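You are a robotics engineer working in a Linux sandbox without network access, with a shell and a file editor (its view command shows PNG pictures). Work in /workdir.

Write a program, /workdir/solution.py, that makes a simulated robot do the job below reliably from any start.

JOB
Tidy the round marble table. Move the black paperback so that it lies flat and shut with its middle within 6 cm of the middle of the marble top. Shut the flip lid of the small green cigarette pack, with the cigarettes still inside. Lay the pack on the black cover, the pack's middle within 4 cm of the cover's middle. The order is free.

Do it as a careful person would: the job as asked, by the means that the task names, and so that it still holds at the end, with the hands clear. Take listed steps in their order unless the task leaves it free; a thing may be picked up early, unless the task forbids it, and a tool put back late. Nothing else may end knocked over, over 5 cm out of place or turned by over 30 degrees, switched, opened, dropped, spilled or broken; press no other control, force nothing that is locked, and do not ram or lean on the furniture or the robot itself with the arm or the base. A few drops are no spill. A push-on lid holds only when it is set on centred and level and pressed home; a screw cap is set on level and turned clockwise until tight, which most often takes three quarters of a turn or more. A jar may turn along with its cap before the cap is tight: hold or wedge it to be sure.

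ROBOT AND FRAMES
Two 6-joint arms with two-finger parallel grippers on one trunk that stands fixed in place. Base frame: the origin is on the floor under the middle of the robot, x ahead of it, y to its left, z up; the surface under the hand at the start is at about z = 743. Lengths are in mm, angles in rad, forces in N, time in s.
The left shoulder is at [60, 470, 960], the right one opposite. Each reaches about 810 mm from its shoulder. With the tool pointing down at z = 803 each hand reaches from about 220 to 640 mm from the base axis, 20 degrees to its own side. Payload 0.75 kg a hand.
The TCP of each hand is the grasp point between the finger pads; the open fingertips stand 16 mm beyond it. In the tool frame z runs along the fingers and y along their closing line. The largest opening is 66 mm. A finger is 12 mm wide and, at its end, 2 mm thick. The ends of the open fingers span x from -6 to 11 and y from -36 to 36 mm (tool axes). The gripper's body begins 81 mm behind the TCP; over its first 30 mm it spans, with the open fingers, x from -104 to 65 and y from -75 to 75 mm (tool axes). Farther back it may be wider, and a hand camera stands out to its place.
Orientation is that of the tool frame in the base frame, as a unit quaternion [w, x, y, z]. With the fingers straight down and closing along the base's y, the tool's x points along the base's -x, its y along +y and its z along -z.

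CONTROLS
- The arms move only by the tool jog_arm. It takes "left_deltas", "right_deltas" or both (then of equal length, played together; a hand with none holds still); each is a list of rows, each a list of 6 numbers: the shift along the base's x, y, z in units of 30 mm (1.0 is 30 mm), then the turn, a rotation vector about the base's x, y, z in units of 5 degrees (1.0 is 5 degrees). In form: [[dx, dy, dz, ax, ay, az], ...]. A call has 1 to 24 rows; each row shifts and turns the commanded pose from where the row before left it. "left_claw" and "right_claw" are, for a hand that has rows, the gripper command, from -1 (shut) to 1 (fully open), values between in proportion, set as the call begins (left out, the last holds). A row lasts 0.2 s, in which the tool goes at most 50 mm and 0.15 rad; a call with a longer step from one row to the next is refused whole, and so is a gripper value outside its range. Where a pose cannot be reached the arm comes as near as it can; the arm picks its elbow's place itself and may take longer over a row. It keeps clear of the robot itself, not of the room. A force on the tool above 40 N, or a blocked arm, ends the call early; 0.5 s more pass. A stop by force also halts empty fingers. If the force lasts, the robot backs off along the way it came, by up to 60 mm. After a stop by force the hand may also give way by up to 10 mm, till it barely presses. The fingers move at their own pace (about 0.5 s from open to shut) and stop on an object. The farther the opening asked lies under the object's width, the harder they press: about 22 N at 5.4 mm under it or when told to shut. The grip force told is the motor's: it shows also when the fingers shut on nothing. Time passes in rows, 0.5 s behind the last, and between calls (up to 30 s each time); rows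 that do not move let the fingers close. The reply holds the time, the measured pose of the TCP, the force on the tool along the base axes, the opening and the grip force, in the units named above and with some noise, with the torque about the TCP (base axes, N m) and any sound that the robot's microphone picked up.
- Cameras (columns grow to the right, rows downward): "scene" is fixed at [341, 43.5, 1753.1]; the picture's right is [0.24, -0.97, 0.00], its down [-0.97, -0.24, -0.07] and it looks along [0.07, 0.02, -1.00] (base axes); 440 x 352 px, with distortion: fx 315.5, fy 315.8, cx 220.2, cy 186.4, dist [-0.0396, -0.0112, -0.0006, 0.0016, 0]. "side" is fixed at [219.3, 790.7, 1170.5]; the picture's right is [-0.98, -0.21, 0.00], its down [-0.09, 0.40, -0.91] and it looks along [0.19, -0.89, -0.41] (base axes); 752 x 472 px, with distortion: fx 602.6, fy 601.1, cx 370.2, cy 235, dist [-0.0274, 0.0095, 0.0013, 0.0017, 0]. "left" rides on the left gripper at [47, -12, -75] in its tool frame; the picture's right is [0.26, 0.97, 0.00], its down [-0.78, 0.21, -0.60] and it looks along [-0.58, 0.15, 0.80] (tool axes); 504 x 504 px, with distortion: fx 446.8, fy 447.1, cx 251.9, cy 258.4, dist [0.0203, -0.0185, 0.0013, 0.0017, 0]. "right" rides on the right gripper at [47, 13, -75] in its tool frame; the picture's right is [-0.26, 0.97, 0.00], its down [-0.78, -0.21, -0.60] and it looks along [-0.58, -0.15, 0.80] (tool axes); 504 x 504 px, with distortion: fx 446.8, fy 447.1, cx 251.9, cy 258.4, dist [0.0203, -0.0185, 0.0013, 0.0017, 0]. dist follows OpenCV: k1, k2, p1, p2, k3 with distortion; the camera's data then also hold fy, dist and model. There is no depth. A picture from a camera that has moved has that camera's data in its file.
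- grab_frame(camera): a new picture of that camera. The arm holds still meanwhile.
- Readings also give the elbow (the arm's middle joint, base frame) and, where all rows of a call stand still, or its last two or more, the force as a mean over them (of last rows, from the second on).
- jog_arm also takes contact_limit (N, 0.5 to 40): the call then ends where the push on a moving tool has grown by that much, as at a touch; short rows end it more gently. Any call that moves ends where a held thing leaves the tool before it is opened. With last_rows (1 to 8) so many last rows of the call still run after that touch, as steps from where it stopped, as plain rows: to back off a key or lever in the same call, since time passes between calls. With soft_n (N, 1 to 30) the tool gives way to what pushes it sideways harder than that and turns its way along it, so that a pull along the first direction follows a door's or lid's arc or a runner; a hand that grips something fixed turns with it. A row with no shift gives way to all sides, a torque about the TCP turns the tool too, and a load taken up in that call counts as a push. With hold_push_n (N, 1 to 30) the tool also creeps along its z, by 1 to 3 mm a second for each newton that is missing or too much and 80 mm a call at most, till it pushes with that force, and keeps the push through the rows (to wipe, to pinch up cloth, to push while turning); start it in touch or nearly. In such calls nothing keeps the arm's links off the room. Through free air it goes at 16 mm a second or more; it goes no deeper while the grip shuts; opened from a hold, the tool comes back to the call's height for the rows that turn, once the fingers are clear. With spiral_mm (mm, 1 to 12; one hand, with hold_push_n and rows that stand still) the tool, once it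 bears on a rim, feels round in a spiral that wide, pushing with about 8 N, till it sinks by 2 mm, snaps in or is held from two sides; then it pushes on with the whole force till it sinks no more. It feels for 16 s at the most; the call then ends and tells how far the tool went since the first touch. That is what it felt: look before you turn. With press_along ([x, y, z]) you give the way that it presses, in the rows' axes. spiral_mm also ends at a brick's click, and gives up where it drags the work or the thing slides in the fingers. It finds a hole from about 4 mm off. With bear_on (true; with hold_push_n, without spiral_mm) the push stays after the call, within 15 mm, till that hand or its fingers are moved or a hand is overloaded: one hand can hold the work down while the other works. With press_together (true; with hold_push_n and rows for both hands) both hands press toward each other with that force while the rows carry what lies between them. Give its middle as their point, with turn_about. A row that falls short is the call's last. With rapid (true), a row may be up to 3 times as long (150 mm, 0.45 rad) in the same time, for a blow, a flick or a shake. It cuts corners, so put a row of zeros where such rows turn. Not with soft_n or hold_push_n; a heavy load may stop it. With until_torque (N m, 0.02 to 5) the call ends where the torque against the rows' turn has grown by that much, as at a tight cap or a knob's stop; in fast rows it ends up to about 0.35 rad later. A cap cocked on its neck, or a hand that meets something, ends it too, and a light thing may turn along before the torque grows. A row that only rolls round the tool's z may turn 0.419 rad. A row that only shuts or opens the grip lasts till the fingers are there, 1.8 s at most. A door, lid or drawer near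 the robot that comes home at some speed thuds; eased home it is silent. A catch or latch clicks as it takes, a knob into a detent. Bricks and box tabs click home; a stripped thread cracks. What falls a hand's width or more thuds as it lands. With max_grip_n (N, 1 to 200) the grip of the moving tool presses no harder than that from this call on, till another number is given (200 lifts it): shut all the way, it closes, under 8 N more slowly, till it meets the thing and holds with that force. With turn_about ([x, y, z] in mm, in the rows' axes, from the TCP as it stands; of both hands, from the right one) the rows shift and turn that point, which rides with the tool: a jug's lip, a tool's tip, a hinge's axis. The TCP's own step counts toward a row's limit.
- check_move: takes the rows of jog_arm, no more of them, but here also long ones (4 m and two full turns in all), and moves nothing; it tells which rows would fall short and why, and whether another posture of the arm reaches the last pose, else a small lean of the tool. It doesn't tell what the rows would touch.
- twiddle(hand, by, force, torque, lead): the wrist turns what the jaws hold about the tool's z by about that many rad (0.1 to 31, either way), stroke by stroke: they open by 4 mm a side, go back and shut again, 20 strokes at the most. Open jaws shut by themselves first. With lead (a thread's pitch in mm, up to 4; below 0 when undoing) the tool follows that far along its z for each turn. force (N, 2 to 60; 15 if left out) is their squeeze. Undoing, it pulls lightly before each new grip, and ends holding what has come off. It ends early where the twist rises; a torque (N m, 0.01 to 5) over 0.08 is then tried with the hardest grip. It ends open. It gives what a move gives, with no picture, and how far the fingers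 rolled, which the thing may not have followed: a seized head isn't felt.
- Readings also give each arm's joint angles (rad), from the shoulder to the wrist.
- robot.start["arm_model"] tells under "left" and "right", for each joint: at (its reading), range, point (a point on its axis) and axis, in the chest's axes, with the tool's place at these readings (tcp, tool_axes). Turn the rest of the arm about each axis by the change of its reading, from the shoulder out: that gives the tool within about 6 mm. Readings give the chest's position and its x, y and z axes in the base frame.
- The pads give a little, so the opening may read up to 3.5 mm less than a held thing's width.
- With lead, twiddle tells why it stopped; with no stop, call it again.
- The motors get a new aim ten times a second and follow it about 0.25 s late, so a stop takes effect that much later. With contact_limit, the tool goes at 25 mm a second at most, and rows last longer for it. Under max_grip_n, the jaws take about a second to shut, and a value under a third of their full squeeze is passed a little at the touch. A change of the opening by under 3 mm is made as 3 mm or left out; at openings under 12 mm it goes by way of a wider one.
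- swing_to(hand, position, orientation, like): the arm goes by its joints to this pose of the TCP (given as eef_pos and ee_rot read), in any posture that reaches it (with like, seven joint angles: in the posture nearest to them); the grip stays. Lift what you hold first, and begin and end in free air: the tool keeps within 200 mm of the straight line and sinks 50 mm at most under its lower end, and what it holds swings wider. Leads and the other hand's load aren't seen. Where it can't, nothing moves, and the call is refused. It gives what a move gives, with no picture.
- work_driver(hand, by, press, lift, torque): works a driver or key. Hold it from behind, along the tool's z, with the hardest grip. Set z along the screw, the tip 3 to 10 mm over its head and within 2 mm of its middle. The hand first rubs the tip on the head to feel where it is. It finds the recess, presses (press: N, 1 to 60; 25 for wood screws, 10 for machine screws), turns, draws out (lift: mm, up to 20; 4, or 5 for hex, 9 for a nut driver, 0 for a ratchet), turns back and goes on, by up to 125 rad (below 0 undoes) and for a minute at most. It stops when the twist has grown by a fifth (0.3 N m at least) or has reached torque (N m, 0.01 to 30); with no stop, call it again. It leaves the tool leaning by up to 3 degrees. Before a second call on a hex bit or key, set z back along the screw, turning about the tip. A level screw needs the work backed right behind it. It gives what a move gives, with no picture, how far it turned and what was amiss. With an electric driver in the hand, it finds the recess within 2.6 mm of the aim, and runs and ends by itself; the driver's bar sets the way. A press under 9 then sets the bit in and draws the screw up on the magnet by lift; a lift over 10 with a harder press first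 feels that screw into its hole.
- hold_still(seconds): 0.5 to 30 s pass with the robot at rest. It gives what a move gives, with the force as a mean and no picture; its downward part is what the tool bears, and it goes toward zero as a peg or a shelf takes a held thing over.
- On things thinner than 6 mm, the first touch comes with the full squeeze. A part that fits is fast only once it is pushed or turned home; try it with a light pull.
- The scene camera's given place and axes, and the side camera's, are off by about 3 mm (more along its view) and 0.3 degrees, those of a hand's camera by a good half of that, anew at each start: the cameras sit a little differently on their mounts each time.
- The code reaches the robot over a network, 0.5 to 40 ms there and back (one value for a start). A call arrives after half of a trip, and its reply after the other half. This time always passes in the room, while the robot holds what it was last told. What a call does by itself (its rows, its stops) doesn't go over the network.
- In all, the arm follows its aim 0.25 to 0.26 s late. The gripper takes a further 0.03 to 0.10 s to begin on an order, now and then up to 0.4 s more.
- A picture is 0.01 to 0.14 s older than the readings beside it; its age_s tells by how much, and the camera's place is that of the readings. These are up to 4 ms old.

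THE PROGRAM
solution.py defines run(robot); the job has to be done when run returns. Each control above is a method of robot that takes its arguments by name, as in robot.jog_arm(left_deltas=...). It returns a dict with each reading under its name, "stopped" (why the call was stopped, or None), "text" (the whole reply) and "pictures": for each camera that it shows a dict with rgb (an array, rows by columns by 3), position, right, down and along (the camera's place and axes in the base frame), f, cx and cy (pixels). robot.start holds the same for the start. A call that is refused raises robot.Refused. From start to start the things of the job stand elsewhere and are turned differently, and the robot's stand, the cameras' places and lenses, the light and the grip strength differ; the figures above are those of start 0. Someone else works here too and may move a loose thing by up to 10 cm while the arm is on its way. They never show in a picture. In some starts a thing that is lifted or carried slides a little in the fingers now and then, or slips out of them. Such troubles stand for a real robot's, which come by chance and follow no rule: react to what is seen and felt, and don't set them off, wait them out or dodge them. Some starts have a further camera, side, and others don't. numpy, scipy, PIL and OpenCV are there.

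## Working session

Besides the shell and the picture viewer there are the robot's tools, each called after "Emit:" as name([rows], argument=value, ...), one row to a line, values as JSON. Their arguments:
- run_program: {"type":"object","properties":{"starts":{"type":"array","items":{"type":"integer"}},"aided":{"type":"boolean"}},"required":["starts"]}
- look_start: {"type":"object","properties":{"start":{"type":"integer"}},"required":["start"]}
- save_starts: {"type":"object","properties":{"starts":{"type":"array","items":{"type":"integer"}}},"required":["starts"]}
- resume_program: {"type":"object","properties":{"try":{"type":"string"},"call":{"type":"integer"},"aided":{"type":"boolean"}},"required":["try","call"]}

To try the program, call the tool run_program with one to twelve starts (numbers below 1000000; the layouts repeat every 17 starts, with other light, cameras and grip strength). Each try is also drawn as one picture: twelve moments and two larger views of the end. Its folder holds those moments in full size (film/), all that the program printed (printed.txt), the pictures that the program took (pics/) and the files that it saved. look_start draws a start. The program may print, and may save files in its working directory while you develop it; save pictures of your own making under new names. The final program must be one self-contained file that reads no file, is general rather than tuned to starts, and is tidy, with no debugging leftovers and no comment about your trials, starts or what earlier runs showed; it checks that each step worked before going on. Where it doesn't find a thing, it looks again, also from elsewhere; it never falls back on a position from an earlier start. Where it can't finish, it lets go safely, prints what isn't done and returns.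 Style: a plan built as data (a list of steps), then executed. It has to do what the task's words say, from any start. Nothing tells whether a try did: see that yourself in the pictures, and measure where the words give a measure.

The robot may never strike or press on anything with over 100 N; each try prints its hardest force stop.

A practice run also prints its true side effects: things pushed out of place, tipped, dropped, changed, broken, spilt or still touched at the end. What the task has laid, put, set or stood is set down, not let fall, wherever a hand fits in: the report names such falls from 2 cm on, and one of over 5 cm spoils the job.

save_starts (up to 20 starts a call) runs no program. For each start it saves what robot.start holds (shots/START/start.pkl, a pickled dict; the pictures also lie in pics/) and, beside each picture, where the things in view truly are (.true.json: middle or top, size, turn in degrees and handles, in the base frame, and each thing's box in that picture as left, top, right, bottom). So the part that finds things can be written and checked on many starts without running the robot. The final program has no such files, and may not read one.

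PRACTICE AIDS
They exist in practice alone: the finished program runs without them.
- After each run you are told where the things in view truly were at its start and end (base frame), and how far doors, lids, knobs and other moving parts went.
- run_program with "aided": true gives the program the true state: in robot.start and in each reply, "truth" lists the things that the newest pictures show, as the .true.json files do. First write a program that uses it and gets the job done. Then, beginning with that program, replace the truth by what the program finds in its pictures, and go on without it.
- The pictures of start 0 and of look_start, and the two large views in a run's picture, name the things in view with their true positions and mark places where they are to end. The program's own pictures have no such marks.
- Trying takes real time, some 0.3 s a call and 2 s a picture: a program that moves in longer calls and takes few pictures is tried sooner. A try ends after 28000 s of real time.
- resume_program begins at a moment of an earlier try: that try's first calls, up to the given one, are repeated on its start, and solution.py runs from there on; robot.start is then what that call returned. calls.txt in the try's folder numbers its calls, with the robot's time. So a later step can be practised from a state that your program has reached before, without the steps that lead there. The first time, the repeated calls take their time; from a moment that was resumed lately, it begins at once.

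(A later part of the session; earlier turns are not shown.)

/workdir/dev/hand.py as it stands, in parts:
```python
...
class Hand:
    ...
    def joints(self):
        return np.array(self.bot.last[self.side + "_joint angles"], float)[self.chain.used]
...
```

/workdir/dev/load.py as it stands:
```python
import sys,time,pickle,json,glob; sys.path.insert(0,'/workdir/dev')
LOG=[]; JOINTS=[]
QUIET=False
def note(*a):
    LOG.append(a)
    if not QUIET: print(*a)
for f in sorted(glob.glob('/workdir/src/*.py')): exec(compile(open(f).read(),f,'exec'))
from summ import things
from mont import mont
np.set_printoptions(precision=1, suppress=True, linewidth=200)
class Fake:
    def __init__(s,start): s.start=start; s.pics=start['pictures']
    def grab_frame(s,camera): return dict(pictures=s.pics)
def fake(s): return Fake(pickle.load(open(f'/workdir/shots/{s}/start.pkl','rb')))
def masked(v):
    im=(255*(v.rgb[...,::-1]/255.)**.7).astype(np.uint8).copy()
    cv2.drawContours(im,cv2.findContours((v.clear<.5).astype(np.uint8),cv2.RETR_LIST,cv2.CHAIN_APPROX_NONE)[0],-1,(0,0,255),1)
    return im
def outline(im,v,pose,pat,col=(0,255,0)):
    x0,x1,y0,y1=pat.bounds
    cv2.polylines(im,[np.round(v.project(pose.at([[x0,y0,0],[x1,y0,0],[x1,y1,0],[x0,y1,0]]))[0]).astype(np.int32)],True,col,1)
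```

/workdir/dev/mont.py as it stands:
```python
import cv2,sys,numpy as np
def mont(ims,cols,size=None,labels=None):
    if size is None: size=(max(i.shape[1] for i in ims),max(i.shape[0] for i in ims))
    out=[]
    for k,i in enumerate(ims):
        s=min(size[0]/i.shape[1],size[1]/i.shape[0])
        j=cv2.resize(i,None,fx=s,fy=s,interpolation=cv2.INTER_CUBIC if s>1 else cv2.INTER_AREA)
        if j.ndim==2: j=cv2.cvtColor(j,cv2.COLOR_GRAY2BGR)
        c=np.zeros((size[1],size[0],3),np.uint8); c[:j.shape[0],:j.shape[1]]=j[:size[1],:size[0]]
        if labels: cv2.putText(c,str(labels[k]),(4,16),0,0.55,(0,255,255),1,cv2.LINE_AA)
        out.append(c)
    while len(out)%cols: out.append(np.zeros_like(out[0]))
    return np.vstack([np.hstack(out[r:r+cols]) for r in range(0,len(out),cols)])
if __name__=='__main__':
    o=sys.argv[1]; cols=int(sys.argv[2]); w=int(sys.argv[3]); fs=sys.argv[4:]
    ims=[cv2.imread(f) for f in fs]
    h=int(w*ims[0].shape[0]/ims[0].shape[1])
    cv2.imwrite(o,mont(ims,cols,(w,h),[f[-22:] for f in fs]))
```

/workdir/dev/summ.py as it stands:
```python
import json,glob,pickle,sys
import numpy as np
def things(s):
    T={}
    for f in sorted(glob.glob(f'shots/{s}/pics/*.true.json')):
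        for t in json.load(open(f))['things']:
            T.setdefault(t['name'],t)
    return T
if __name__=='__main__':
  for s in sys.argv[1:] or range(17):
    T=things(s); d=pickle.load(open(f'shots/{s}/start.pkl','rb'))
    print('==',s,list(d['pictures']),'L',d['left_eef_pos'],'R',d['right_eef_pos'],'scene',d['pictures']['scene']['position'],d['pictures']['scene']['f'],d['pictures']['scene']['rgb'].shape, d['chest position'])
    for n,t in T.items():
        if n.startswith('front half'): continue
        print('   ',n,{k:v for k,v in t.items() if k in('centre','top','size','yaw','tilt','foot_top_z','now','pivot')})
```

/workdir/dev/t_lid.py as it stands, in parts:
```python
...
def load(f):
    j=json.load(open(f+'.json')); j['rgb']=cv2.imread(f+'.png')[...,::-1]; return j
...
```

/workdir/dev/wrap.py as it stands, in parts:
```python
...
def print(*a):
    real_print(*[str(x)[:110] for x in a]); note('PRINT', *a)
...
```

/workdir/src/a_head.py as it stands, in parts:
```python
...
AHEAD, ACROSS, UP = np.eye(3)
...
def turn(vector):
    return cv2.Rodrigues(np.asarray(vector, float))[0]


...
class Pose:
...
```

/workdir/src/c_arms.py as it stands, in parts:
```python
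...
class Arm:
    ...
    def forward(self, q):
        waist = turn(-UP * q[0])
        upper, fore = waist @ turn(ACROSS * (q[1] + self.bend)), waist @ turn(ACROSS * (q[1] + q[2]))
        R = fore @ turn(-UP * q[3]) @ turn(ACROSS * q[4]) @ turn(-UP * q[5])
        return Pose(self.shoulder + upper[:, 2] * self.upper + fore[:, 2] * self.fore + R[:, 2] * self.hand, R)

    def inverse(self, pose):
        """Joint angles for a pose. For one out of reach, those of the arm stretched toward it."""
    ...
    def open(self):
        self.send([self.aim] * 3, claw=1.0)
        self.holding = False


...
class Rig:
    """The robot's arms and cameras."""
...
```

Emit:
run_program(starts=[1,13,16], aided=true)

```text
start 1: the program ran to its end; ended at 170 s after 106 calls; force stops 0; side effects: none; picture: runs/008_start1/film.png
truly, at the start (base frame, mm): black paperback book middle [451.0, 223.0, 748.0], turned -46.0 degrees; round marble top top [572.0, 13.0, 743.0], turned 45.0 degrees; cigarette pack lid middle [322.0, -11.0, 752.0], turned to 98.9 degrees (shut 0.0, open 150.0); cigarette pack middle [359.0, -48.0, 759.0], turned 45.0 degrees; cover of the black paperback book middle [451.0, 223.0, 763.0], turned to -0.0 degrees (shut 0.0, open 180.0); front half of the black paperback book middle [451.0, 223.0, 758.0], turned to -0.0 degrees (shut 0.0, open 180.0); cigarette middle [344.0, -57.0, 755.0], turned 45.0 degrees; cigarette middle [350.0, -51.0, 755.0], turned 45.0 degrees; cigarette middle [356.0, -45.0, 755.0], turned 45.0 degrees; cigarette middle [362.0, -39.0, 755.0], turned 45.0 degrees; cigarette middle [368.0, -33.0, 755.0], turned 45.0 degrees; cover of the white paperback book middle [729.0, 175.0, 754.0], turned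 to -0.0 degrees (shut 0.0, open 180.0); front half of the white paperback book middle [729.0, 175.0, 751.0], turned to -0.0 degrees (shut 0.0, open 180.0); white paperback book middle [729.0, 175.0, 746.0], turned 22.0 degrees
truly, at the end (base frame, mm): black paperback book middle [551.0, 21.0, 748.0], turned -33.0 degrees; round marble top top [572.0, 13.0, 743.0], turned 45.0 degrees; cigarette pack lid middle [521.0, 42.0, 777.0], turned to -0.0 degrees (shut 0.0, open 150.0); cigarette pack middle [553.0, 16.0, 774.0], turned 51.0 degrees
truly, parts that move: cigarette pack lid turns from 0 (shut) to 150 (open) degrees: 98.9 at the start, -0 to 98.9 on the way, -0 at the end; cover of the black paperback book turns from 0 (shut) to 180 (open) degrees: -0 at the start, -0 to -0 on the way, -0 at the end; front half of the black paperback book turns from 0 (shut) to 180 (open) degrees: -0 at the start, -0 to -0 on the way, -0 at the end; cover of the white paperback book turns from 0 (shut) to 180 (open) degrees: -0 at the start, -0 to -0 on the way, -0 at the end; front half of the white paperback book turns from 0 (shut) to 180 (open) degrees: -0 at the start, -0 to -0 on the way, -0 at the end
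Done: the black paperback lies in the middle of the marble top
Done: the lid of the pack is shut
Done: the pack lies in the middle of the black cover

start 13: the program ran to its end; ended at 156 s after 94 calls; force stops 0; side effects: none; picture: runs/008_start13/film.png
truly, at the start (base frame, mm): black paperback book middle [451.0, 223.0, 748.0], turned -46.0 degrees; round marble top top [572.0, 13.0, 743.0], turned 45.0 degrees; cigarette pack lid middle [322.0, -11.0, 752.0], turned to 98.9 degrees (shut 0.0, open 150.0); cigarette pack middle [359.0, -48.0, 759.0], turned 45.0 degrees; cover of the black paperback book middle [451.0, 223.0, 763.0], turned to -0.0 degrees (shut 0.0, open 180.0); front half of the black paperback book middle [451.0, 223.0, 758.0], turned to -0.0 degrees (shut 0.0, open 180.0); cigarette middle [344.0, -57.0, 755.0], turned 45.0 degrees; cigarette middle [350.0, -51.0, 755.0], turned 45.0 degrees; cigarette middle [356.0, -45.0, 755.0], turned 45.0 degrees; cigarette middle [362.0, -39.0, 755.0], turned 45.0 degrees; cigarette middle [368.0, -33.0, 755.0], turned 45.0 degrees; cover of the white paperback book middle [729.0, 175.0, 754.0], turned to -0.0 degrees (shut 0.0, open 180.0); front half of the white paperback book middle [729.0, 175.0, 751.0], turned to -0.0 degrees (shut 0.0, open 180.0); white paperback book middle [729.0, 175.0, 746.0], turned 22.0 degrees
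truly, at the end (base frame, mm): black paperback book middle [562.0, 23.0, 748.0], turned -36.0 degrees; round marble top top [572.0, 13.0, 743.0], turned 45.0 degrees; cigarette pack lid middle [529.0, 57.0, 777.0], turned to -0.0 degrees (shut 0.0, open 150.0); cigarette pack middle [562.0, 31.0, 774.0], turned 51.0 degrees
truly, parts that move: cigarette pack lid turns from 0 (shut) to 150 (open) degrees: 98.9 at the start, -0 to 98.9 on the way, -0 at the end; cover of the black paperback book turns from 0 (shut) to 180 (open) degrees: -0 at the start, -0 to -0 on the way, -0 at the end; front half of the black paperback book turns from 0 (shut) to 180 (open) degrees: -0 at the start, -0 to -0 on the way, -0 at the end; cover of the white paperback book turns from 0 (shut) to 180 (open) degrees: -0 at the start, -0 to -0 on the way, -0 at the end; front half of the white paperback book turns from 0 (shut) to 180 (open) degrees: -0 at the start, -0 to -0 on the way, -0 at the end
Done: the black paperback lies in the middle of the marble top
Done: the lid of the pack is shut
Done: the pack lies in the middle of the black cover

start 16: the program ran to its end; ended at 172 s after 108 calls; force stops 0; side effects: none; picture: runs/008_start16/film.png
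truly, at the start (base frame, mm): black paperback book middle [487.0, 258.0, 748.0], turned -46.0 degrees; round marble top top [607.0, 49.0, 743.0], turned 45.0 degrees; cigarette pack lid middle [358.0, 24.0, 752.0], turned to 98.9 degrees (shut 0.0, open 150.0); cigarette pack middle [395.0, -13.0, 759.0], turned 45.0 degrees; cover of the black paperback book middle [487.0, 258.0, 763.0], turned to -0.0 degrees (shut 0.0, open 180.0); front half of the black paperback book middle [487.0, 258.0, 758.0], turned to -0.0 degrees (shut 0.0, open 180.0); cigarette middle [379.0, -21.0, 755.0], turned 45.0 degrees; cigarette middle [385.0, -15.0, 755.0], turned 45.0 degrees; cigarette middle [391.0, -9.0, 755.0], turned 45.0 degrees; cigarette middle [397.0, -3.0, 755.0], turned 45.0 degrees; cigarette middle [403.0, 3.0, 755.0], turned 45.0 degrees; cover of the white paperback book middle [764.0, 211.0, 754.0], turned to -0.0 degrees (shut 0.0, open 180.0); front half of the white paperback book middle [764.0, 211.0, 751.0], turned to -0.0 degrees (shut 0.0, open 180.0); white paperback book middle [764.0, 211.0, 746.0], turned 22.0 degrees
truly, at the end (base frame, mm): black paperback book middle [594.0, 56.0, 748.0], turned -40.0 degrees; round marble top top [607.0, 49.0, 743.0], turned 45.0 degrees; cigarette pack lid middle [566.0, 68.0, 777.0], turned to -0.0 degrees (shut 0.0, open 150.0); cigarette pack middle [600.0, 44.0, 774.0], turned 54.0 degrees
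truly, parts that move: cigarette pack lid turns from 0 (shut) to 150 (open) degrees: 98.9 at the start, -0 to 98.9 on the way, -0 at the end; cover of the black paperback book turns from 0 (shut) to 180 (open) degrees: -0 at the start, -0 to -0 on the way, -0 at the end; front half of the black paperback book turns from 0 (shut) to 180 (open) degrees: -0 at the start, -0 to -0 on the way, -0 at the end; cover of the white paperback book turns from 0 (shut) to 180 (open) degrees: -0 at the start, -0 to -0 on the way, -0 at the end; front half of the white paperback book turns from 0 (shut) to 180 (open) degrees: -0 at the start, -0 to -0 on the way, -0 at the end
Done: the black paperback lies in the middle of the marble top
Done: the lid of the pack is shut
Done: the pack lies in the middle of the black cover
```

```bash
cd /workdir; grep -v "view \|> \|locate" runs/008_start1/notes.txt | cut -c1-150; for s in 13 16; do echo == $s; grep "descend\|down\|gripped\|jog\|TEXT\|lid 0\.[0-9]* 1\|grip " runs/008_start$s/notes.txt | cut -c1-150; done; grep -h locate runs/008_start*/notes.txt | awk '{print $(NF-7),$(NF-6),$(NF-5)}' >/dev/null; for s in 1 13 16; do grep -o "locate [a-z]* [0-9.-]*" runs/008_start$s/notes.txt | awk '{printf "%s%s ",substr($2,1,1),$3}'; echo; done
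```

```text
[   2 #1] TRUTH pack [359.0, -48.0, 759.0] y45.0 t9 lid 98.9 book [451.0, 223.0, 748.0] y-46.0 white [729.0, 175.0, 746.0]
[   7 #5] table 0.06 [563. 5. 743.]
[   7 #5] survey [563. 5. 743.] [446.4, 212.3, 764. ], -46.0 [354.4, -57.6, 759.8], 136.0 clutter 1150
[   7 #5] route 20 [[ 0., -72.], [224., -0.]] ['left', 0.32, 0.3, 'left', 0.34, 0.3]
[   7 #5] route 20 [[ 0., -72.], [224., -0.]] ['left', 0.32, 0.3, 'left', 0.34, 0.3]
[  21 #11] descend [ 3.7 -1.9 14.1]
[  23 #12] descend [0.1 0.6 4.2]
[  26 #14] TRUTH pack [359.0, -48.0, 759.0] y45.0 t9 lid 98.9 book [408.0, 176.0, 748.0] y-41.0 white [729.0, 175.0, 746.0]
[  26 #15] stroke [-42.9 -41.9 0. ] tips [-0.6 4.8 -4.5] book [403.6 165.9 764. ] -39.9
[  28 #16] TRUTH pack [359.0, -48.0, 759.0] y45.0 t9 lid 98.9 book [401.0, 167.0, 748.0] y-41.0 white [729.0, 175.0, 746.0]
[  28 #17] stroke [-7.9 -4.6 0. ] tips [0.5 0. 0.3] book [395.6 157.7 764. ] -39.98
[  40 #24] survey [563. 5. 743.] [395.8, 157.2, 764. ], -40.0 [354.2, -57.6, 759.8], 135.0 clutter 1150
[  40 #24] route 24 [[ 0., -16.], [216., -0.]] ['left', 0.44, 0.3, 'left', 0.36, 0.3]
[  40 #24] route 24 [[ 0., -16.], [216., -0.]] ['left', 0.44, 0.3, 'left', 0.36, 0.3]
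[  51 #29] descend [-2.3 1.3 1.8]
[  52 #30] descend [0.5 0.2 1.6]
[  54 #31] TRUTH pack [359.0, -48.0, 759.0] y45.0 t9 lid 98.9 book [387.0, 151.0, 748.0] y-38.0 white [729.0, 175.0, 746.0]
[  54 #32] stroke [-10.4 -12.6 0. ] tips [ 1.1 2.5 -5.4] book [382.3 141.4 764. ] -37.77
[  65 #38] survey [563. 5. 743.] [382.5, 141.1, 764. ], -38.0 [354.2, -57.6, 759.8], 135.0 clutter 1149
[  65 #38] route 21 [[208., 0.]] ['left', 0.38, 0.3]
[  65 #38] route 21 [[208., 0.]] ['left', 0.38, 0.3]
[  72 #42] descend [-0.1 0.8 4.1]
[  73 #43] descend [ 0.1 -0.1 2.8]
[  76 #45] TRUTH pack [359.0, -48.0, 759.0] y45.0 t9 lid 98.9 book [435.0, 123.0, 748.0] y-33.0 white [729.0, 175.0, 746.0]
[  76 #46] stroke [ 47.4 -36.8 0. ] tips [-2.8 0.3 -1.8] book [429.1 113.5 764. ] -33.01
[  78 #47] TRUTH pack [359.0, -48.0, 759.0] y45.0 t9 lid 98.9 book [483.0, 85.0, 748.0] y-33.0 white [729.0, 175.0, 746.0]
[  78 #48] stroke [ 45.7 -38.9 0. ] tips [ 0.3 -0.5 -2.3] book [477.9 76. 764. ] -33.16
[  81 #49] TRUTH pack [359.0, -48.0, 759.0] y45.0 t9 lid 98.9 book [529.0, 49.0, 748.0] y-33.0 white [729.0, 175.0, 746.0]
[  81 #50] stroke [ 44.6 -40.4 0. ] tips [ 0.4 1.8 -2.8] book [523.4 40. 764. ] -32.96
[  83 #51] TRUTH pack [359.0, -48.0, 759.0] y45.0 t9 lid 98.9 book [551.0, 22.0, 748.0] y-33.0 white [729.0, 175.0, 746.0]
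[  83 #52] stroke [ 23.3 -26.6 0. ] tips [-1.3 1.2 -1.4] book [545.1 13. 764. ] -33.24
[  84 #53] TRUTH pack [359.0, -48.0, 759.0] y45.0 t9 lid 98.9 book [551.0, 21.0, 748.0] y-33.0 white [729.0, 175.0, 746.0]
[  90 #57] survey [563. 5. 743.] [545.1, 13. , 764. ], -33.0 [354.3, -57.6, 759.8], 135.0 clutter 1139
[  90 #57] grip left 0 cost 0 target [367.5 -70.8 748.8]
[ 102 #66] descend [1.1 0.2 3.7]
[ 103 #67] descend [-0.9 -0.9 3.3]
[ 108 #69] TRUTH pack [361.0, -47.0, 759.0] y45.0 t9 lid 96.3 book [551.0, 21.0, 748.0] y-33.0 white [729.0, 175.0, 746.0]
[ 108 #69] gripped 45.0 off [3.1 0.5 2.2]
[ 110 #70] TEXT ['heard: click']
[ 110 #70] TRUTH pack [377.0, -62.0, 754.0] y46.0 t0 lid -0.0 book [551.0, 21.0, 748.0] y-33.0 white [729.0, 175.0, 746.0]
[ 112 #71] TRUTH pack [377.0, -62.0, 753.0] y46.0 t0 lid -0.0 book [551.0, 21.0, 748.0] y-33.0 white [729.0, 175.0, 746.0]
[ 118 #75] jog left 2 [333. -10.3 858.7] F 32 w 66.0
[ 119 #77] lid 0.95 1.0
[ 125 #81] survey [563. 5. 743.] [545.1, 13. , 764. ], -33.0 [375.2, -57.2, 753.5], 135.0 clutter 1141
[ 125 #81] grip left 2 cost 9 target [545.1 13. 774.5]
[ 144 #88] descend [1.2 1.9 3.1]
[ 145 #89] descend [-2.1 -1.3 2.8]
[ 150 #92] TRUTH pack [375.0, -65.0, 754.0] y46.0 t0 lid 0.0 book [551.0, 21.0, 748.0] y-33.0 white [729.0, 175.0, 746.0]
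[ 150 #92] gripped 45.0 off [-0.3 -1.9 -0.3]
[ 152 #94] TRUTH pack [374.0, -65.0, 784.0] y46.0 t0 lid 0.0 book [551.0, 21.0, 748.0] y-33.0 white [729.0, 175.0, 746.0]
[ 156 #95] jog left 16 [542. 12.1 803.6] F 31 w 45.0
[ 156 #95] TRUTH pack [548.0, 18.0, 788.0] y51.0 t5 lid 0.0 book [551.0, 21.0, 748.0] y-33.0 white [729.0, 175.0, 746.0]
[ 156 #96] TRUTH pack [548.0, 18.0, 787.0] y51.0 t5 lid 0.0 book [551.0, 21.0, 748.0] y-33.0 white [729.0, 175.0, 746.0]
[ 157 #97] TRUTH pack [552.0, 17.0, 777.0] y51.0 t4 lid 0.0 book [551.0, 21.0, 748.0] y-33.0 white [729.0, 175.0, 746.0]
[ 158 #98] TRUTH pack [553.0, 16.0, 776.0] y51.0 t4 lid 0.0 book [551.0, 21.0, 748.0] y-33.0 white [729.0, 175.0, 746.0]
[ 159 #99] TRUTH pack [553.0, 16.0, 775.0] y51.0 t1 lid -0.0 book [551.0, 21.0, 748.0] y-33.0 white [729.0, 175.0, 746.0]
[ 159 #99] down [ 2.1 -1.4 1. ]
[ 161 #100] TRUTH pack [553.0, 16.0, 774.0] y51.0 t0 lid -0.0 book [551.0, 21.0, 748.0] y-33.0 white [729.0, 175.0, 746.0]
[ 165 #103] lid 0.94 1.0
[ 170 #106] survey [563. 5. 743.] [544.9, 13.1, 764. ], -33.0 [544.5, 9.5, 774.5], 141.0 clutter 1376
[ 170 #106] PRINT Done: the black paperback lies in the middle of the marble top
[ 170 #106] PRINT Done: the lid of the pack is shut
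[ 170 #106] PRINT Done: the pack lies in the middle of the black cover
== 13
[  23 #11] descend [ 4.9 -0.7 16.4]
[  25 #12] descend [-0.2 -0.4 5.6]
[  60 #30] descend [-0.7 0.5 2.7]
[  61 #31] descend [ 0.3 -0.1 2.8]
[  78 #45] grip left 0 cost 0 target [366. -61.5 748.8]
[  90 #53] descend [-2.4 3.3 2.4]
[  91 #54] descend [-0.3 -0.4 3.3]
[  96 #57] gripped 45.2 off [3.4 0.8 3.7]
[  99 #58] TEXT ['heard: click']
[ 106 #63] lid 0.96 1.0
[ 112 #66] grip left 2 cost 10 target [555.8 24.5 774.5]
[ 127 #73] descend [-0.5 1.3 -0.7]
[ 128 #74] descend [-0.7 0.5 2.5]
[ 134 #78] gripped 45.2 off [ 0.6 0.8 -3.4]
[ 146 #87] down [ 4. -3. -4.6]
[ 151 #91] lid 0.93 1.0
== 16
[  21 #11] descend [-3.7 -0. 3.8]
[  22 #12] descend [-0.1 -0.6 4.3]
[  51 #30] descend [ 1.6 -0.6 11.4]
[  52 #31] descend [ 1.7 -0.1 3.4]
[  74 #45] descend [-0.4 2.3 0.7]
[  75 #46] descend [ 1.8 -0.9 3.3]
[  92 #60] grip left 0 cost 0 target [409.3 -33.2 748.8]
[ 102 #66] descend [ 0.7 -0.1 3.1]
[ 103 #67] descend [-2.3 -1.1 2.9]
[ 107 #69] gripped 44.9 off [-1.7 0.1 0.1]
[ 110 #70] TEXT ['heard: click']
[ 118 #75] lid 0.95 1.0
[ 123 #79] grip left 2 cost 21 target [595.3 49.9 774.5]
[ 140 #87] descend [0.1 1. 0.8]
[ 141 #88] descend [ 1.7 -1.9 3.4]
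[ 148 #92] gripped 44.9 off [-3.5 1. -0.5]
[ 161 #101] down [ 1.9 -1. -1.9]
[ 167 #105] lid 0.94 1.0
p0.88 b0.67 b0.7 b0.67 b0.67 p0.88 b0.69 b0.71 b0.66 p0.89 b0.69 b0.69 b0.85 b0.89 b0.9 b0.9 p0.89 b0.91 p0.97 p0.96 p0.97 p0.73 b0.91 p0.87 p0.97 p0.98 b0.91 b0.9 p0.96 p0.9 b0.91 
p0.92 b0.55 b0.49 b0.84 b0.51 b0.54 p0.93 b0.53 b0.55 b0.73 b0.82 b0.86 b0.88 p0.93 b0.9 p0.97 p0.95 p0.96 p0.95 b0.9 p0.97 p0.97 b0.91 b0.86 p0.95 p0.96 b0.89 
p0.88 b0.81 b0.81 b0.81 b0.8 p0.88 b0.82 b0.82 b0.79 p0.88 b0.81 b0.86 b0.91 b0.91 b0.92 b0.91 p0.88 b0.92 p0.97 p0.97 p0.97 p0.81 b0.92 p0.97 p0.98 b0.92 b0.46 b0.85 p0.97 p0.91 b0.92 
```

View /workdir/runs/008_start1/film.png

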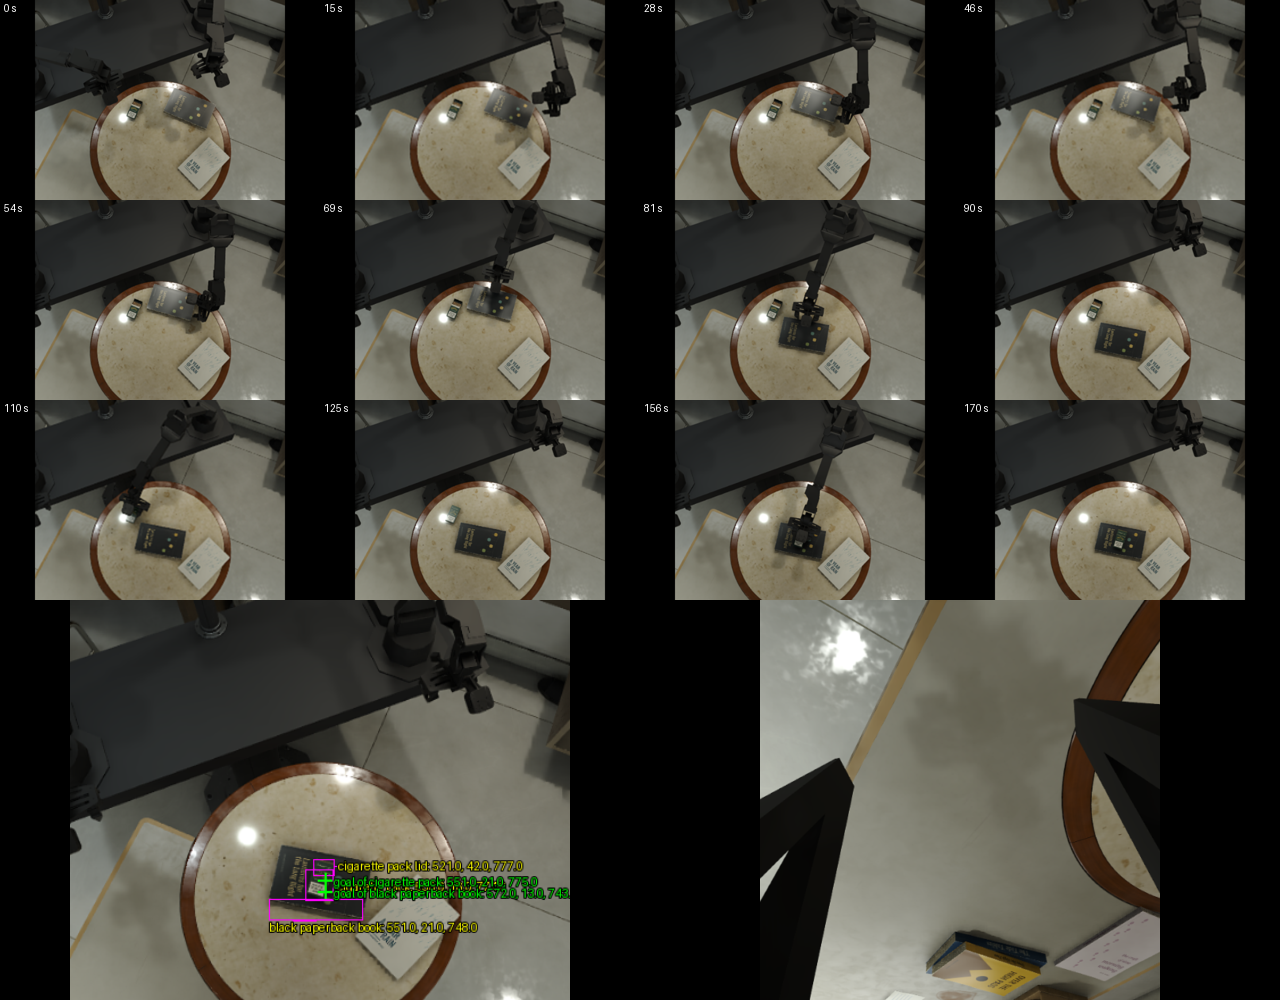

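```bash
cd /workdir && cat > dev/t_j.py <<'E'
exec(open('dev/load.py').read())
np.set_printoptions(precision=1)
for run in sorted(glob.glob(f'runs/{sys.argv[1]}_*')):
    J=[j for j in pickle.load(open(run+'/joints.pkl','rb')) if j['side']=='left' and j['learn']]
    q=np.array([j['got'] for j in J]); e=np.array([j['aim']-j['got'] for j in J])*1000; w=np.array([j['way'] for j in J]); mv=np.array([(j['got']-j['start']) for j in J])*w
    a=q[:,1]+.196; b=q[:,1]+q[:,2]; c=b+q[:,4]*np.cos(q[:,3])
    print(run,len(J))
    for k in range(6):
        ok=mv[:,k]>0.004
        F=[np.ones(len(J)),w[:,k]]+{1:[np.sin(a),np.sin(b)],2:[np.sin(b),np.sin(c)],4:[np.sin(c)]}.get(k,[])
        if k in(1,2): F+=[w[:,k]*(np.sin(a) if k==1 else np.sin(b))]
        A=np.array(F).T[ok]; x=np.linalg.lstsq(A,e[ok,k],rcond=None)[0]; A0=A[:,:2]; x0=np.linalg.lstsq(A0,e[ok,k],rcond=None)[0]
        print('  ',k,ok.sum(),'simple',x0,(A0@x0-e[ok,k]).std().round(1),' full',x,(A@x-e[ok,k]).std().round(1))
E
python3 dev/t_j.py 008
```

```text
runs/008_start1 67
   0 46 simple [3.7 4.4] 2.6  full [3.7 4.4] 2.6
   1 60 simple [-8.3 21.4] 12.3  full [ 32.7  18.  -22.  -32.9   8.7] 8.8
   2 61 simple [-6.1 15. ] 18.6  full [  2.3 -32.3  -1.6 -59.   51.1] 12.9
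   3 51 simple [-7.1  2.5] 6.1  full [-7.1  2.5] 6.1
   4 58 simple [-6.8  5.1] 22.5  full [-15.9   2.9  76.5] 14.3
   5 52 simple [5.7 3.6] 8.2  full [5.7 3.6] 8.2
runs/008_start13 60
   0 38 simple [3.5 4.8] 4.3  full [3.5 4.8] 4.3
   1 51 simple [-11.8  22.2] 12.6  full [ 36.6  17.8 -24.  -39.5   9.9] 8.1
   2 53 simple [ 4.2 11.2] 19.4  full [-13.3  -6.7  28.7 -56.5  19.1] 14.1
   3 41 simple [-9.6  3.2] 6.2  full [-9.6  3.2] 6.2
   4 51 simple [-6.9  4. ] 23.5  full [-17.9   1.9  73.3] 17.1
   5 49 simple [5.7 4. ] 9.3  full [5.7 4. ] 9.3
runs/008_start16 68
   0 44 simple [1.7 3.6] 4.2  full [1.7 3.6] 4.2
   1 59 simple [-14.5  19.2] 14.6  full [ 61.3  17.  -31.3 -64.6   7.9] 7.5
   2 63 simple [ 6.2 10.5] 18.9  full [-36.1   1.2  53.1 -46.4  10.5] 14.2
   3 50 simple [-10.6   3.5] 7.7  full [-10.6   3.5] 7.7
   4 60 simple [-13.    3.3] 23.0  full [-20.5   3.9  72.7] 16.4
   5 51 simple [7.3 4.5] 11.7  full [7.3 4.5] 11.7
```

```bash
cd /workdir && cat > dev/t_j.py <<'E'
exec(open('dev/load.py').read())
from scipy.optimize import least_squares
np.set_printoptions(precision=1)
arm=Rig(fake(0)).arms[0]
def loads(q):
    P=arm.forward(q); w=turn(-UP*q[0]); up=w@turn(ACROSS*(q[1]+arm.bend)); fo=w@turn(ACROSS*(q[1]+q[2])); y=w[:,1]
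    t=lambda v,ax: np.cross(v,-UP)@ax
    h=P.R[:,2]; wy=(fo@turn(-UP*q[3]))[:,1]
    return t(up[:,2],y),t(fo[:,2],y),t(h,y),t(h,-fo[:,2]),t(h,wy)
for run in sorted(sum((glob.glob(f'runs/{a}_*') for a in sys.argv[1:]),[])):
    J=[j for j in pickle.load(open(run+'/joints.pkl','rb')) if j['side']=='left' and j['learn']]
    q=np.array([j['got'] for j in J]); w=np.array([j['way'] for j in J]); ok=np.array([(j['got']-j['start']) for j in J])*w>0.004
    A=[arm.forward(j['aim']) for j in J]; L=np.array([loads(x) for x in q])
    def res(x):
        e=np.array([arm.inverse(Pose(a.p+x[:3],turn(x[3:6]/1000)@a.R)) for a in A])-q
        e=e*1000; g=np.zeros_like(e)
        g[:,1]=-L[:,:3]@x[6:9]; g[:,2]=-L[:,1:3]@x[9:11]; g[:,3]=-L[:,3]*x[11]; g[:,4]=-L[:,4]*x[12]
        f=np.tile(x[13:19],(len(e),1)); f[:,1]+=x[19]*L[:,0]; f[:,2]+=x[20]*L[:,1]
        return (e-g-w*f)*ok
    r=least_squares(lambda x:np.r_[res(x).ravel(),0.02*x],np.zeros(21),loss='soft_l1',f_scale=2); x=r.x
    print(run,len(J),'d',x[:3],'r',x[3:6],'g',x[6:13],'f',x[13:],'res',res(x).std(0))
E
python3 dev/t_j.py 008
```

```text
runs/008_start1 67 d [2.5 0.8 2.8] r [-3.9  5.3  4.1] g [ 26.6  -8.4  -5.6  13.3  43.4   1.9 -68.6] f [  4.5  17.8 -26.3   1.4   3.1   2.2   8.7  40.8] res [ 3.1  6.  10.5  5.4 10.3  5.4]
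runs/008_start13 60 d [2.5 0.1 2.3] r [-5.6  5.7  4. ] g [ 29.   -6.8 -10.3   2.4  55.   -0.3 -48.4] f [ 4.9 18.6 -5.   1.8  2.4  3.4 10.3 15.7] res [ 4.3  5.7 11.2  4.8 12.9  6.3]
runs/008_start16 68 d [ 4.5 -1.4  3.5] r [-7.7  2.5  1.8] g [ 29.8 -11.8  -9.7  18.   37.1  14.5 -50.4] f [  2.6  17.1 -22.    1.3   3.8   3.7   8.3  36.2] res [ 3.9  5.1 10.9  5.  11.8  6. ]
```

Emit:
run_program(starts=[2,3,5,6,7,8,9,10], aided=true)

```text
start 2: the program ran to its end; ended at 138 s after 90 calls; force stops 0; side effects: none; picture: runs/009_start2/film.png
truly, at the start (base frame, mm): black paperback book middle [451.0, 294.0, 748.0], turned -46.0 degrees; round marble top top [572.0, 84.0, 743.0], turned 45.0 degrees; cigarette pack lid middle [323.0, 59.0, 752.0], turned to 98.9 degrees (shut 0.0, open 150.0); cigarette pack middle [359.0, 22.0, 759.0], turned 45.0 degrees; cover of the black paperback book middle [451.0, 294.0, 763.0], turned to -0.0 degrees (shut 0.0, open 180.0); front half of the black paperback book middle [451.0, 294.0, 758.0], turned to -0.0 degrees (shut 0.0, open 180.0); cigarette middle [368.0, 38.0, 755.0], turned 45.0 degrees; cover of the white paperback book middle [729.0, 246.0, 754.0], turned to -0.0 degrees (shut 0.0, open 180.0); front half of the white paperback book middle [729.0, 246.0, 751.0], turned to -0.0 degrees (shut 0.0, open 180.0); white paperback book middle [729.0, 246.0, 746.0], turned 22.0 degrees
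truly, at the end (base frame, mm): black paperback book middle [561.0, 80.0, 748.0], turned -43.0 degrees; round marble top top [572.0, 84.0, 743.0], turned 45.0 degrees; cigarette pack lid middle [535.0, 103.0, 777.0], turned to -0.0 degrees (shut 0.0, open 150.0); cigarette pack middle [568.0, 78.0, 774.0], turned 53.0 degrees
truly, parts that move: cigarette pack lid turns from 0 (shut) to 150 (open) degrees: 98.9 at the start, -0 to 98.9 on the way, -0 at the end; cover of the black paperback book turns from 0 (shut) to 180 (open) degrees: -0 at the start, -0 to -0 on the way, -0 at the end; front half of the black paperback book turns from 0 (shut) to 180 (open) degrees: -0 at the start, -0 to -0 on the way, -0 at the end; cover of the white paperback book turns from 0 (shut) to 180 (open) degrees: -0 at the start, -0 to -0 on the way, -0 at the end; front half of the white paperback book turns from 0 (shut) to 180 (open) degrees: -0 at the start, -0 to -0 on the way, -0 at the end
Setback: the book does not follow the fingers
Done: the black paperback lies in the middle of the marble top
Done: the lid of the pack is shut
Done: the pack lies in the middle of the black cover

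start 3: the program ran to its end; ended at 149 s after 92 calls; force stops 0; side effects: none; picture: runs/009_start3/film.png
truly, at the start (base frame, mm): black paperback book middle [451.0, 223.0, 748.0], turned -46.0 degrees; round marble top top [572.0, 13.0, 743.0], turned 45.0 degrees; cigarette pack lid middle [322.0, -11.0, 752.0], turned to 98.9 degrees (shut 0.0, open 150.0); cigarette pack middle [359.0, -48.0, 759.0], turned 45.0 degrees; cigarette middle [344.0, -57.0, 755.0], turned 45.0 degrees; cover of the black paperback book middle [451.0, 223.0, 763.0], turned to -0.0 degrees (shut 0.0, open 180.0); cigarette middle [368.0, -33.0, 755.0], turned 45.0 degrees; front half of the black paperback book middle [451.0, 223.0, 758.0], turned to -0.0 degrees (shut 0.0, open 180.0); cover of the white paperback book middle [729.0, 175.0, 754.0], turned to -0.0 degrees (shut 0.0, open 180.0); front half of the white paperback book middle [729.0, 175.0, 751.0], turned to -0.0 degrees (shut 0.0, open 180.0); white paperback book middle [729.0, 175.0, 746.0], turned 22.0 degrees
truly, at the end (base frame, mm): black paperback book middle [547.0, 17.0, 748.0], turned -44.0 degrees; round marble top top [572.0, 13.0, 743.0], turned 45.0 degrees; cigarette pack lid middle [524.0, 29.0, 777.0], turned to -0.0 degrees (shut 0.0, open 150.0); cigarette pack middle [555.0, 1.0, 774.0], turned 47.0 degrees
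truly, parts that move: cigarette pack lid turns from 0 (shut) to 150 (open) degrees: 98.9 at the start, 0 to 98.9 on the way, -0 at the end; cover of the black paperback book turns from 0 (shut) to 180 (open) degrees: -0 at the start, -0 to 1 on the way, -0 at the end; front half of the black paperback book turns from 0 (shut) to 180 (open) degrees: -0 at the start, -0 to -0 on the way, -0 at the end; cover of the white paperback book turns from 0 (shut) to 180 (open) degrees: -0 at the start, -0 to -0 on the way, -0 at the end; front half of the white paperback book turns from 0 (shut) to 180 (open) degrees: -0 at the start, -0 to -0 on the way, -0 at the end
Done: the black paperback lies in the middle of the marble top
Done: the lid of the pack is shut
Done: the pack lies in the middle of the black cover

start 5: the program ran to its end; ended at 141 s after 90 calls; force stops 0; side effects: none; picture: runs/009_start5/film.png
truly, at the start (base frame, mm): black paperback book middle [451.0, 223.0, 748.0], turned -46.0 degrees; round marble top top [572.0, 13.0, 743.0], turned 45.0 degrees; cigarette pack lid middle [322.0, -11.0, 752.0], turned to 98.9 degrees (shut 0.0, open 150.0); cigarette pack middle [359.0, -48.0, 759.0], turned 45.0 degrees; cigarette middle [344.0, -57.0, 755.0], turned 45.0 degrees; cigarette middle [350.0, -51.0, 755.0], turned 45.0 degrees; cigarette middle [356.0, -45.0, 755.0], turned 45.0 degrees; cigarette middle [362.0, -39.0, 755.0], turned 45.0 degrees; cigarette middle [368.0, -33.0, 755.0], turned 45.0 degrees; cover of the black paperback book middle [451.0, 223.0, 763.0], turned to -0.0 degrees (shut 0.0, open 180.0); front half of the black paperback book middle [451.0, 223.0, 758.0], turned to -0.0 degrees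 (shut 0.0, open 180.0)
truly, at the end (base frame, mm): black paperback book middle [565.0, 18.0, 748.0], turned -45.0 degrees; round marble top top [572.0, 13.0, 743.0], turned 45.0 degrees; cigarette pack lid middle [542.0, 33.0, 777.0], turned to -0.0 degrees (shut 0.0, open 150.0); cigarette pack middle [573.0, 6.0, 774.0], turned 49.0 degrees
truly, parts that move: cigarette pack lid turns from 0 (shut) to 150 (open) degrees: 98.9 at the start, -0 to 98.9 on the way, -0 at the end; cover of the black paperback book turns from 0 (shut) to 180 (open) degrees: -0 at the start, -0 to -0 on the way, -0 at the end; front half of the black paperback book turns from 0 (shut) to 180 (open) degrees: -0 at the start, -0 to -0 on the way, -0 at the end; cover of the white paperback book turns from 0 (shut) to 180 (open) degrees: -0 at the start, -0 to -0 on the way, -0 at the end; front half of the white paperback book turns from 0 (shut) to 180 (open) degrees: -0 at the start, -0 to -0 on the way, -0 at the end
Done: the black paperback lies in the middle of the marble top
Done: the lid of the pack is shut
Done: the pack lies in the middle of the black cover

start 6: the program ran to its end; ended at 158 s after 100 calls; force stops 0; side effects: none; picture: runs/009_start6/film.png
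truly, at the start (base frame, mm): black paperback book middle [451.0, 223.0, 748.0], turned -46.0 degrees; round marble top top [572.0, 13.0, 743.0], turned 45.0 degrees; cigarette pack lid middle [322.0, -11.0, 752.0], turned to 98.9 degrees (shut 0.0, open 150.0); cigarette pack middle [359.0, -48.0, 759.0], turned 45.0 degrees; cigarette middle [344.0, -57.0, 755.0], turned 45.0 degrees; cigarette middle [350.0, -51.0, 755.0], turned 45.0 degrees; cigarette middle [356.0, -45.0, 755.0], turned 45.0 degrees; cigarette middle [362.0, -39.0, 755.0], turned 45.0 degrees; cigarette middle [368.0, -33.0, 755.0], turned 45.0 degrees; cover of the black paperback book middle [451.0, 223.0, 763.0], turned to -0.0 degrees (shut 0.0, open 180.0); front half of the black paperback book middle [451.0, 223.0, 758.0], turned to -0.0 degrees (shut 0.0, open 180.0); cover of the white paperback book middle [729.0, 175.0, 754.0], turned to -0.0 degrees (shut 0.0, open 180.0)
truly, at the end (base frame, mm): black paperback book middle [556.0, 17.0, 748.0], turned -63.0 degrees; round marble top top [572.0, 13.0, 743.0], turned 45.0 degrees; cigarette pack lid middle [531.0, 43.0, 777.0], turned to -0.0 degrees (shut 0.0, open 150.0); cigarette pack middle [560.0, 13.0, 774.0], turned 43.0 degrees
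truly, parts that move: cigarette pack lid turns from 0 (shut) to 150 (open) degrees: 98.9 at the start, -0 to 98.9 on the way, -0 at the end; cover of the black paperback book turns from 0 (shut) to 180 (open) degrees: -0 at the start, -0 to -0 on the way, -0 at the end; front half of the black paperback book turns from 0 (shut) to 180 (open) degrees: -0 at the start, -0 to -0 on the way, -0 at the end; cover of the white paperback book turns from 0 (shut) to 180 (open) degrees: -0 at the start, -0 to -0 on the way, -0 at the end; front half of the white paperback book turns from 0 (shut) to 180 (open) degrees: -0 at the start, -0 to -0 on the way, -0 at the end
Done: the black paperback lies in the middle of the marble top
Done: the lid of the pack is shut
Done: the pack lies in the middle of the black cover

start 7: the program ran to its end; ended at 134 s after 84 calls; force stops 0; side effects: none; picture: runs/009_start7/film.png
truly, at the start (base frame, mm): black paperback book middle [416.0, 258.0, 748.0], turned -46.0 degrees; round marble top top [537.0, 49.0, 743.0], turned 45.0 degrees; cigarette pack lid middle [287.0, 24.0, 752.0], turned to 98.9 degrees (shut 0.0, open 150.0); cigarette pack middle [324.0, -13.0, 759.0], turned 45.0 degrees; cover of the black paperback book middle [416.0, 258.0, 763.0], turned to -0.0 degrees (shut 0.0, open 180.0); front half of the black paperback book middle [416.0, 258.0, 758.0], turned to -0.0 degrees (shut 0.0, open 180.0); cigarette middle [326.0, -3.0, 755.0], turned 45.0 degrees; cigarette middle [320.0, -9.0, 755.0], turned 45.0 degrees; cigarette middle [332.0, 3.0, 755.0], turned 45.0 degrees; cigarette middle [314.0, -15.0, 755.0], turned 45.0 degrees; cigarette middle [308.0, -21.0, 755.0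], turned 45.0 degrees; cover of the white paperback book middle [694.0, 211.0, 754.0], turned to -0.0 degrees (shut 0.0, open 180.0); front half of the white paperback book middle [694.0, 211.0, 751.0], turned to -0.0 degrees (shut 0.0, open 180.0); white paperback book middle [694.0, 211.0, 746.0], turned 22.0 degrees
truly, at the end (base frame, mm): black paperback book middle [523.0, 46.0, 748.0], turned -45.0 degrees; round marble top top [537.0, 49.0, 743.0], turned 45.0 degrees; cigarette pack lid middle [497.0, 72.0, 777.0], turned to -0.0 degrees (shut 0.0, open 150.0); cigarette pack middle [528.0, 44.0, 774.0], turned 47.0 degrees
truly, parts that move: cigarette pack lid turns from 0 (shut) to 150 (open) degrees: 98.9 at the start, -0 to 98.9 on the way, -0 at the end; cover of the black paperback book turns from 0 (shut) to 180 (open) degrees: -0 at the start, -0 to -0 on the way, -0 at the end; front half of the black paperback book turns from 0 (shut) to 180 (open) degrees: -0 at the start, -0 to -0 on the way, -0 at the end; cover of the white paperback book turns from 0 (shut) to 180 (open) degrees: -0 at the start, -0 to -0 on the way, -0 at the end; front half of the white paperback book turns from 0 (shut) to 180 (open) degrees: -0 at the start, -0 to -0 on the way, -0 at the end
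Done: the black paperback lies in the middle of the marble top
Done: the lid of the pack is shut
Done: the pack lies in the middle of the black cover

start 8: the program ran to its end; ended at 130 s after 81 calls; force stops 0; side effects: none; picture: runs/009_start8/film.png
truly, at the start (base frame, mm): black paperback book middle [451.0, 223.0, 748.0], turned -46.0 degrees; round marble top top [572.0, 13.0, 743.0], turned 45.0 degrees; cigarette pack lid middle [322.0, -11.0, 752.0], turned to 98.9 degrees (shut 0.0, open 150.0); cigarette pack middle [359.0, -48.0, 759.0], turned 45.0 degrees; cover of the black paperback book middle [451.0, 223.0, 763.0], turned to -0.0 degrees (shut 0.0, open 180.0); front half of the black paperback book middle [451.0, 223.0, 758.0], turned to -0.0 degrees (shut 0.0, open 180.0); cigarette middle [344.0, -57.0, 755.0], turned 45.0 degrees; cigarette middle [350.0, -51.0, 755.0], turned 45.0 degrees; cigarette middle [356.0, -45.0, 755.0], turned 45.0 degrees; cigarette middle [362.0, -39.0, 755.0], turned 45.0 degrees; cigarette middle [368.0, -33.0, 755.0], turned 45.0 degrees; cover of the white paperback book middle [729.0, 175.0, 754.0], turned to -0.0 degrees (shut 0.0, open 180.0); front half of the white paperback book middle [729.0, 175.0, 751.0], turned to -0.0 degrees (shut 0.0, open 180.0); white paperback book middle [729.0, 175.0, 746.0], turned 22.0 degrees
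truly, at the end (base frame, mm): black paperback book middle [550.0, 8.0, 748.0], turned -47.0 degrees; round marble top top [572.0, 13.0, 743.0], turned 45.0 degrees; cigarette pack lid middle [525.0, 36.0, 777.0], turned to -0.0 degrees (shut 0.0, open 150.0); cigarette pack middle [555.0, 6.0, 774.0], turned 45.0 degrees
truly, parts that move: cigarette pack lid turns from 0 (shut) to 150 (open) degrees: 98.9 at the start, -0 to 98.9 on the way, -0 at the end; cover of the black paperback book turns from 0 (shut) to 180 (open) degrees: -0 at the start, -0 to -0 on the way, -0 at the end; front half of the black paperback book turns from 0 (shut) to 180 (open) degrees: -0 at the start, -0 to -0 on the way, -0 at the end; cover of the white paperback book turns from 0 (shut) to 180 (open) degrees: -0 at the start, -0 to -0 on the way, -0 at the end; front half of the white paperback book turns from 0 (shut) to 180 (open) degrees: -0 at the start, -0 to -0 on the way, -0 at the end
Setback: the book has been moved
Done: the black paperback lies in the middle of the marble top
Done: the lid of the pack is shut
Done: the pack lies in the middle of the black cover

start 9: the program ran to its end; ended at 163 s after 104 calls; force stops 0; side effects: none; picture: runs/009_start9/film.png
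truly, at the start (base frame, mm): black paperback book middle [451.0, 223.0, 748.0], turned -46.0 degrees; round marble top top [572.0, 13.0, 743.0], turned 45.0 degrees; cigarette pack lid middle [322.0, -11.0, 752.0], turned to 98.9 degrees (shut 0.0, open 150.0); cigarette pack middle [359.0, -48.0, 759.0], turned 45.0 degrees; cover of the black paperback book middle [451.0, 223.0, 763.0], turned to -0.0 degrees (shut 0.0, open 180.0); cigarette middle [368.0, -33.0, 755.0], turned 45.0 degrees; front half of the black paperback book middle [451.0, 223.0, 758.0], turned to -0.0 degrees (shut 0.0, open 180.0); cover of the white paperback book middle [729.0, 175.0, 754.0], turned to -0.0 degrees (shut 0.0, open 180.0); front half of the white paperback book middle [729.0, 175.0, 751.0], turned to -0.0 degrees (shut 0.0, open 180.0); white paperback book middle [729.0, 175.0, 746.0], turned 22.0 degrees
truly, at the end (base frame, mm): black paperback book middle [561.0, 21.0, 748.0], turned -37.0 degrees; round marble top top [572.0, 13.0, 743.0], turned 45.0 degrees; cigarette pack lid middle [534.0, 55.0, 777.0], turned to -0.0 degrees (shut 0.0, open 150.0); cigarette pack middle [567.0, 29.0, 774.0], turned 52.0 degrees
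truly, parts that move: cigarette pack lid turns from 0 (shut) to 150 (open) degrees: 98.9 at the start, -0 to 98.9 on the way, -0 at the end; cover of the black paperback book turns from 0 (shut) to 180 (open) degrees: -0 at the start, -0 to -0 on the way, -0 at the end; front half of the black paperback book turns from 0 (shut) to 180 (open) degrees: -0 at the start, -0 to -0 on the way, -0 at the end; cover of the white paperback book turns from 0 (shut) to 180 (open) degrees: -0 at the start, -0 to -0 on the way, -0 at the end; front half of the white paperback book turns from 0 (shut) to 180 (open) degrees: -0 at the start, -0 to -0 on the way, -0 at the end
Done: the black paperback lies in the middle of the marble top
Done: the lid of the pack is shut
Done: the pack lies in the middle of the black cover

start 10: the program ran to its end; ended at 142 s after 93 calls; force stops 0; side effects: none; picture: runs/009_start10/film.png
truly, at the start (base frame, mm): black paperback book middle [451.0, 223.0, 748.0], turned -46.0 degrees; round marble top top [572.0, 13.0, 743.0], turned 45.0 degrees; cigarette pack lid middle [322.0, -11.0, 752.0], turned to 98.9 degrees (shut 0.0, open 150.0); cigarette pack middle [359.0, -48.0, 759.0], turned 45.0 degrees; cigarette middle [344.0, -57.0, 755.0], turned 45.0 degrees; cigarette middle [350.0, -51.0, 755.0], turned 45.0 degrees; cover of the black paperback book middle [451.0, 223.0, 763.0], turned to -0.0 degrees (shut 0.0, open 180.0); cigarette middle [356.0, -45.0, 755.0], turned 45.0 degrees; cigarette middle [362.0, -39.0, 755.0], turned 45.0 degrees; front half of the black paperback book middle [451.0, 223.0, 758.0], turned to -0.0 degrees (shut 0.0, open 180.0); cigarette middle [368.0, -33.0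, 755.0], turned 45.0 degrees; cover of the white paperback book middle [729.0, 175.0, 754.0], turned to -0.0 degrees (shut 0.0, open 180.0); front half of the white paperback book middle [729.0, 175.0, 751.0], turned to -0.0 degrees (shut 0.0, open 180.0); white paperback book middle [729.0, 175.0, 746.0], turned 22.0 degrees
truly, at the end (base frame, mm): black paperback book middle [566.0, 24.0, 748.0], turned -39.0 degrees; round marble top top [572.0, 13.0, 743.0], turned 45.0 degrees; cigarette pack lid middle [543.0, 49.0, 777.0], turned to -0.0 degrees (shut 0.0, open 150.0); cigarette pack middle [576.0, 23.0, 774.0], turned 52.0 degrees
truly, parts that move: cigarette pack lid turns from 0 (shut) to 150 (open) degrees: 98.9 at the start, -0 to 98.9 on the way, -0 at the end; cover of the black paperback book turns from 0 (shut) to 180 (open) degrees: -0 at the start, -0 to -0 on the way, -0 at the end; front half of the black paperback book turns from 0 (shut) to 180 (open) degrees: -0 at the start, -0 to -0 on the way, -0 at the end; cover of the white paperback book turns from 0 (shut) to 180 (open) degrees: -0 at the start, -0 to -0 on the way, -0 at the end; front half of the white paperback book turns from 0 (shut) to 180 (open) degrees: -0 at the start, -0 to -0 on the way, -0 at the end
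Done: the black paperback lies in the middle of the marble top
Done: the lid of the pack is shut
Done: the pack lies in the middle of the black cover
```

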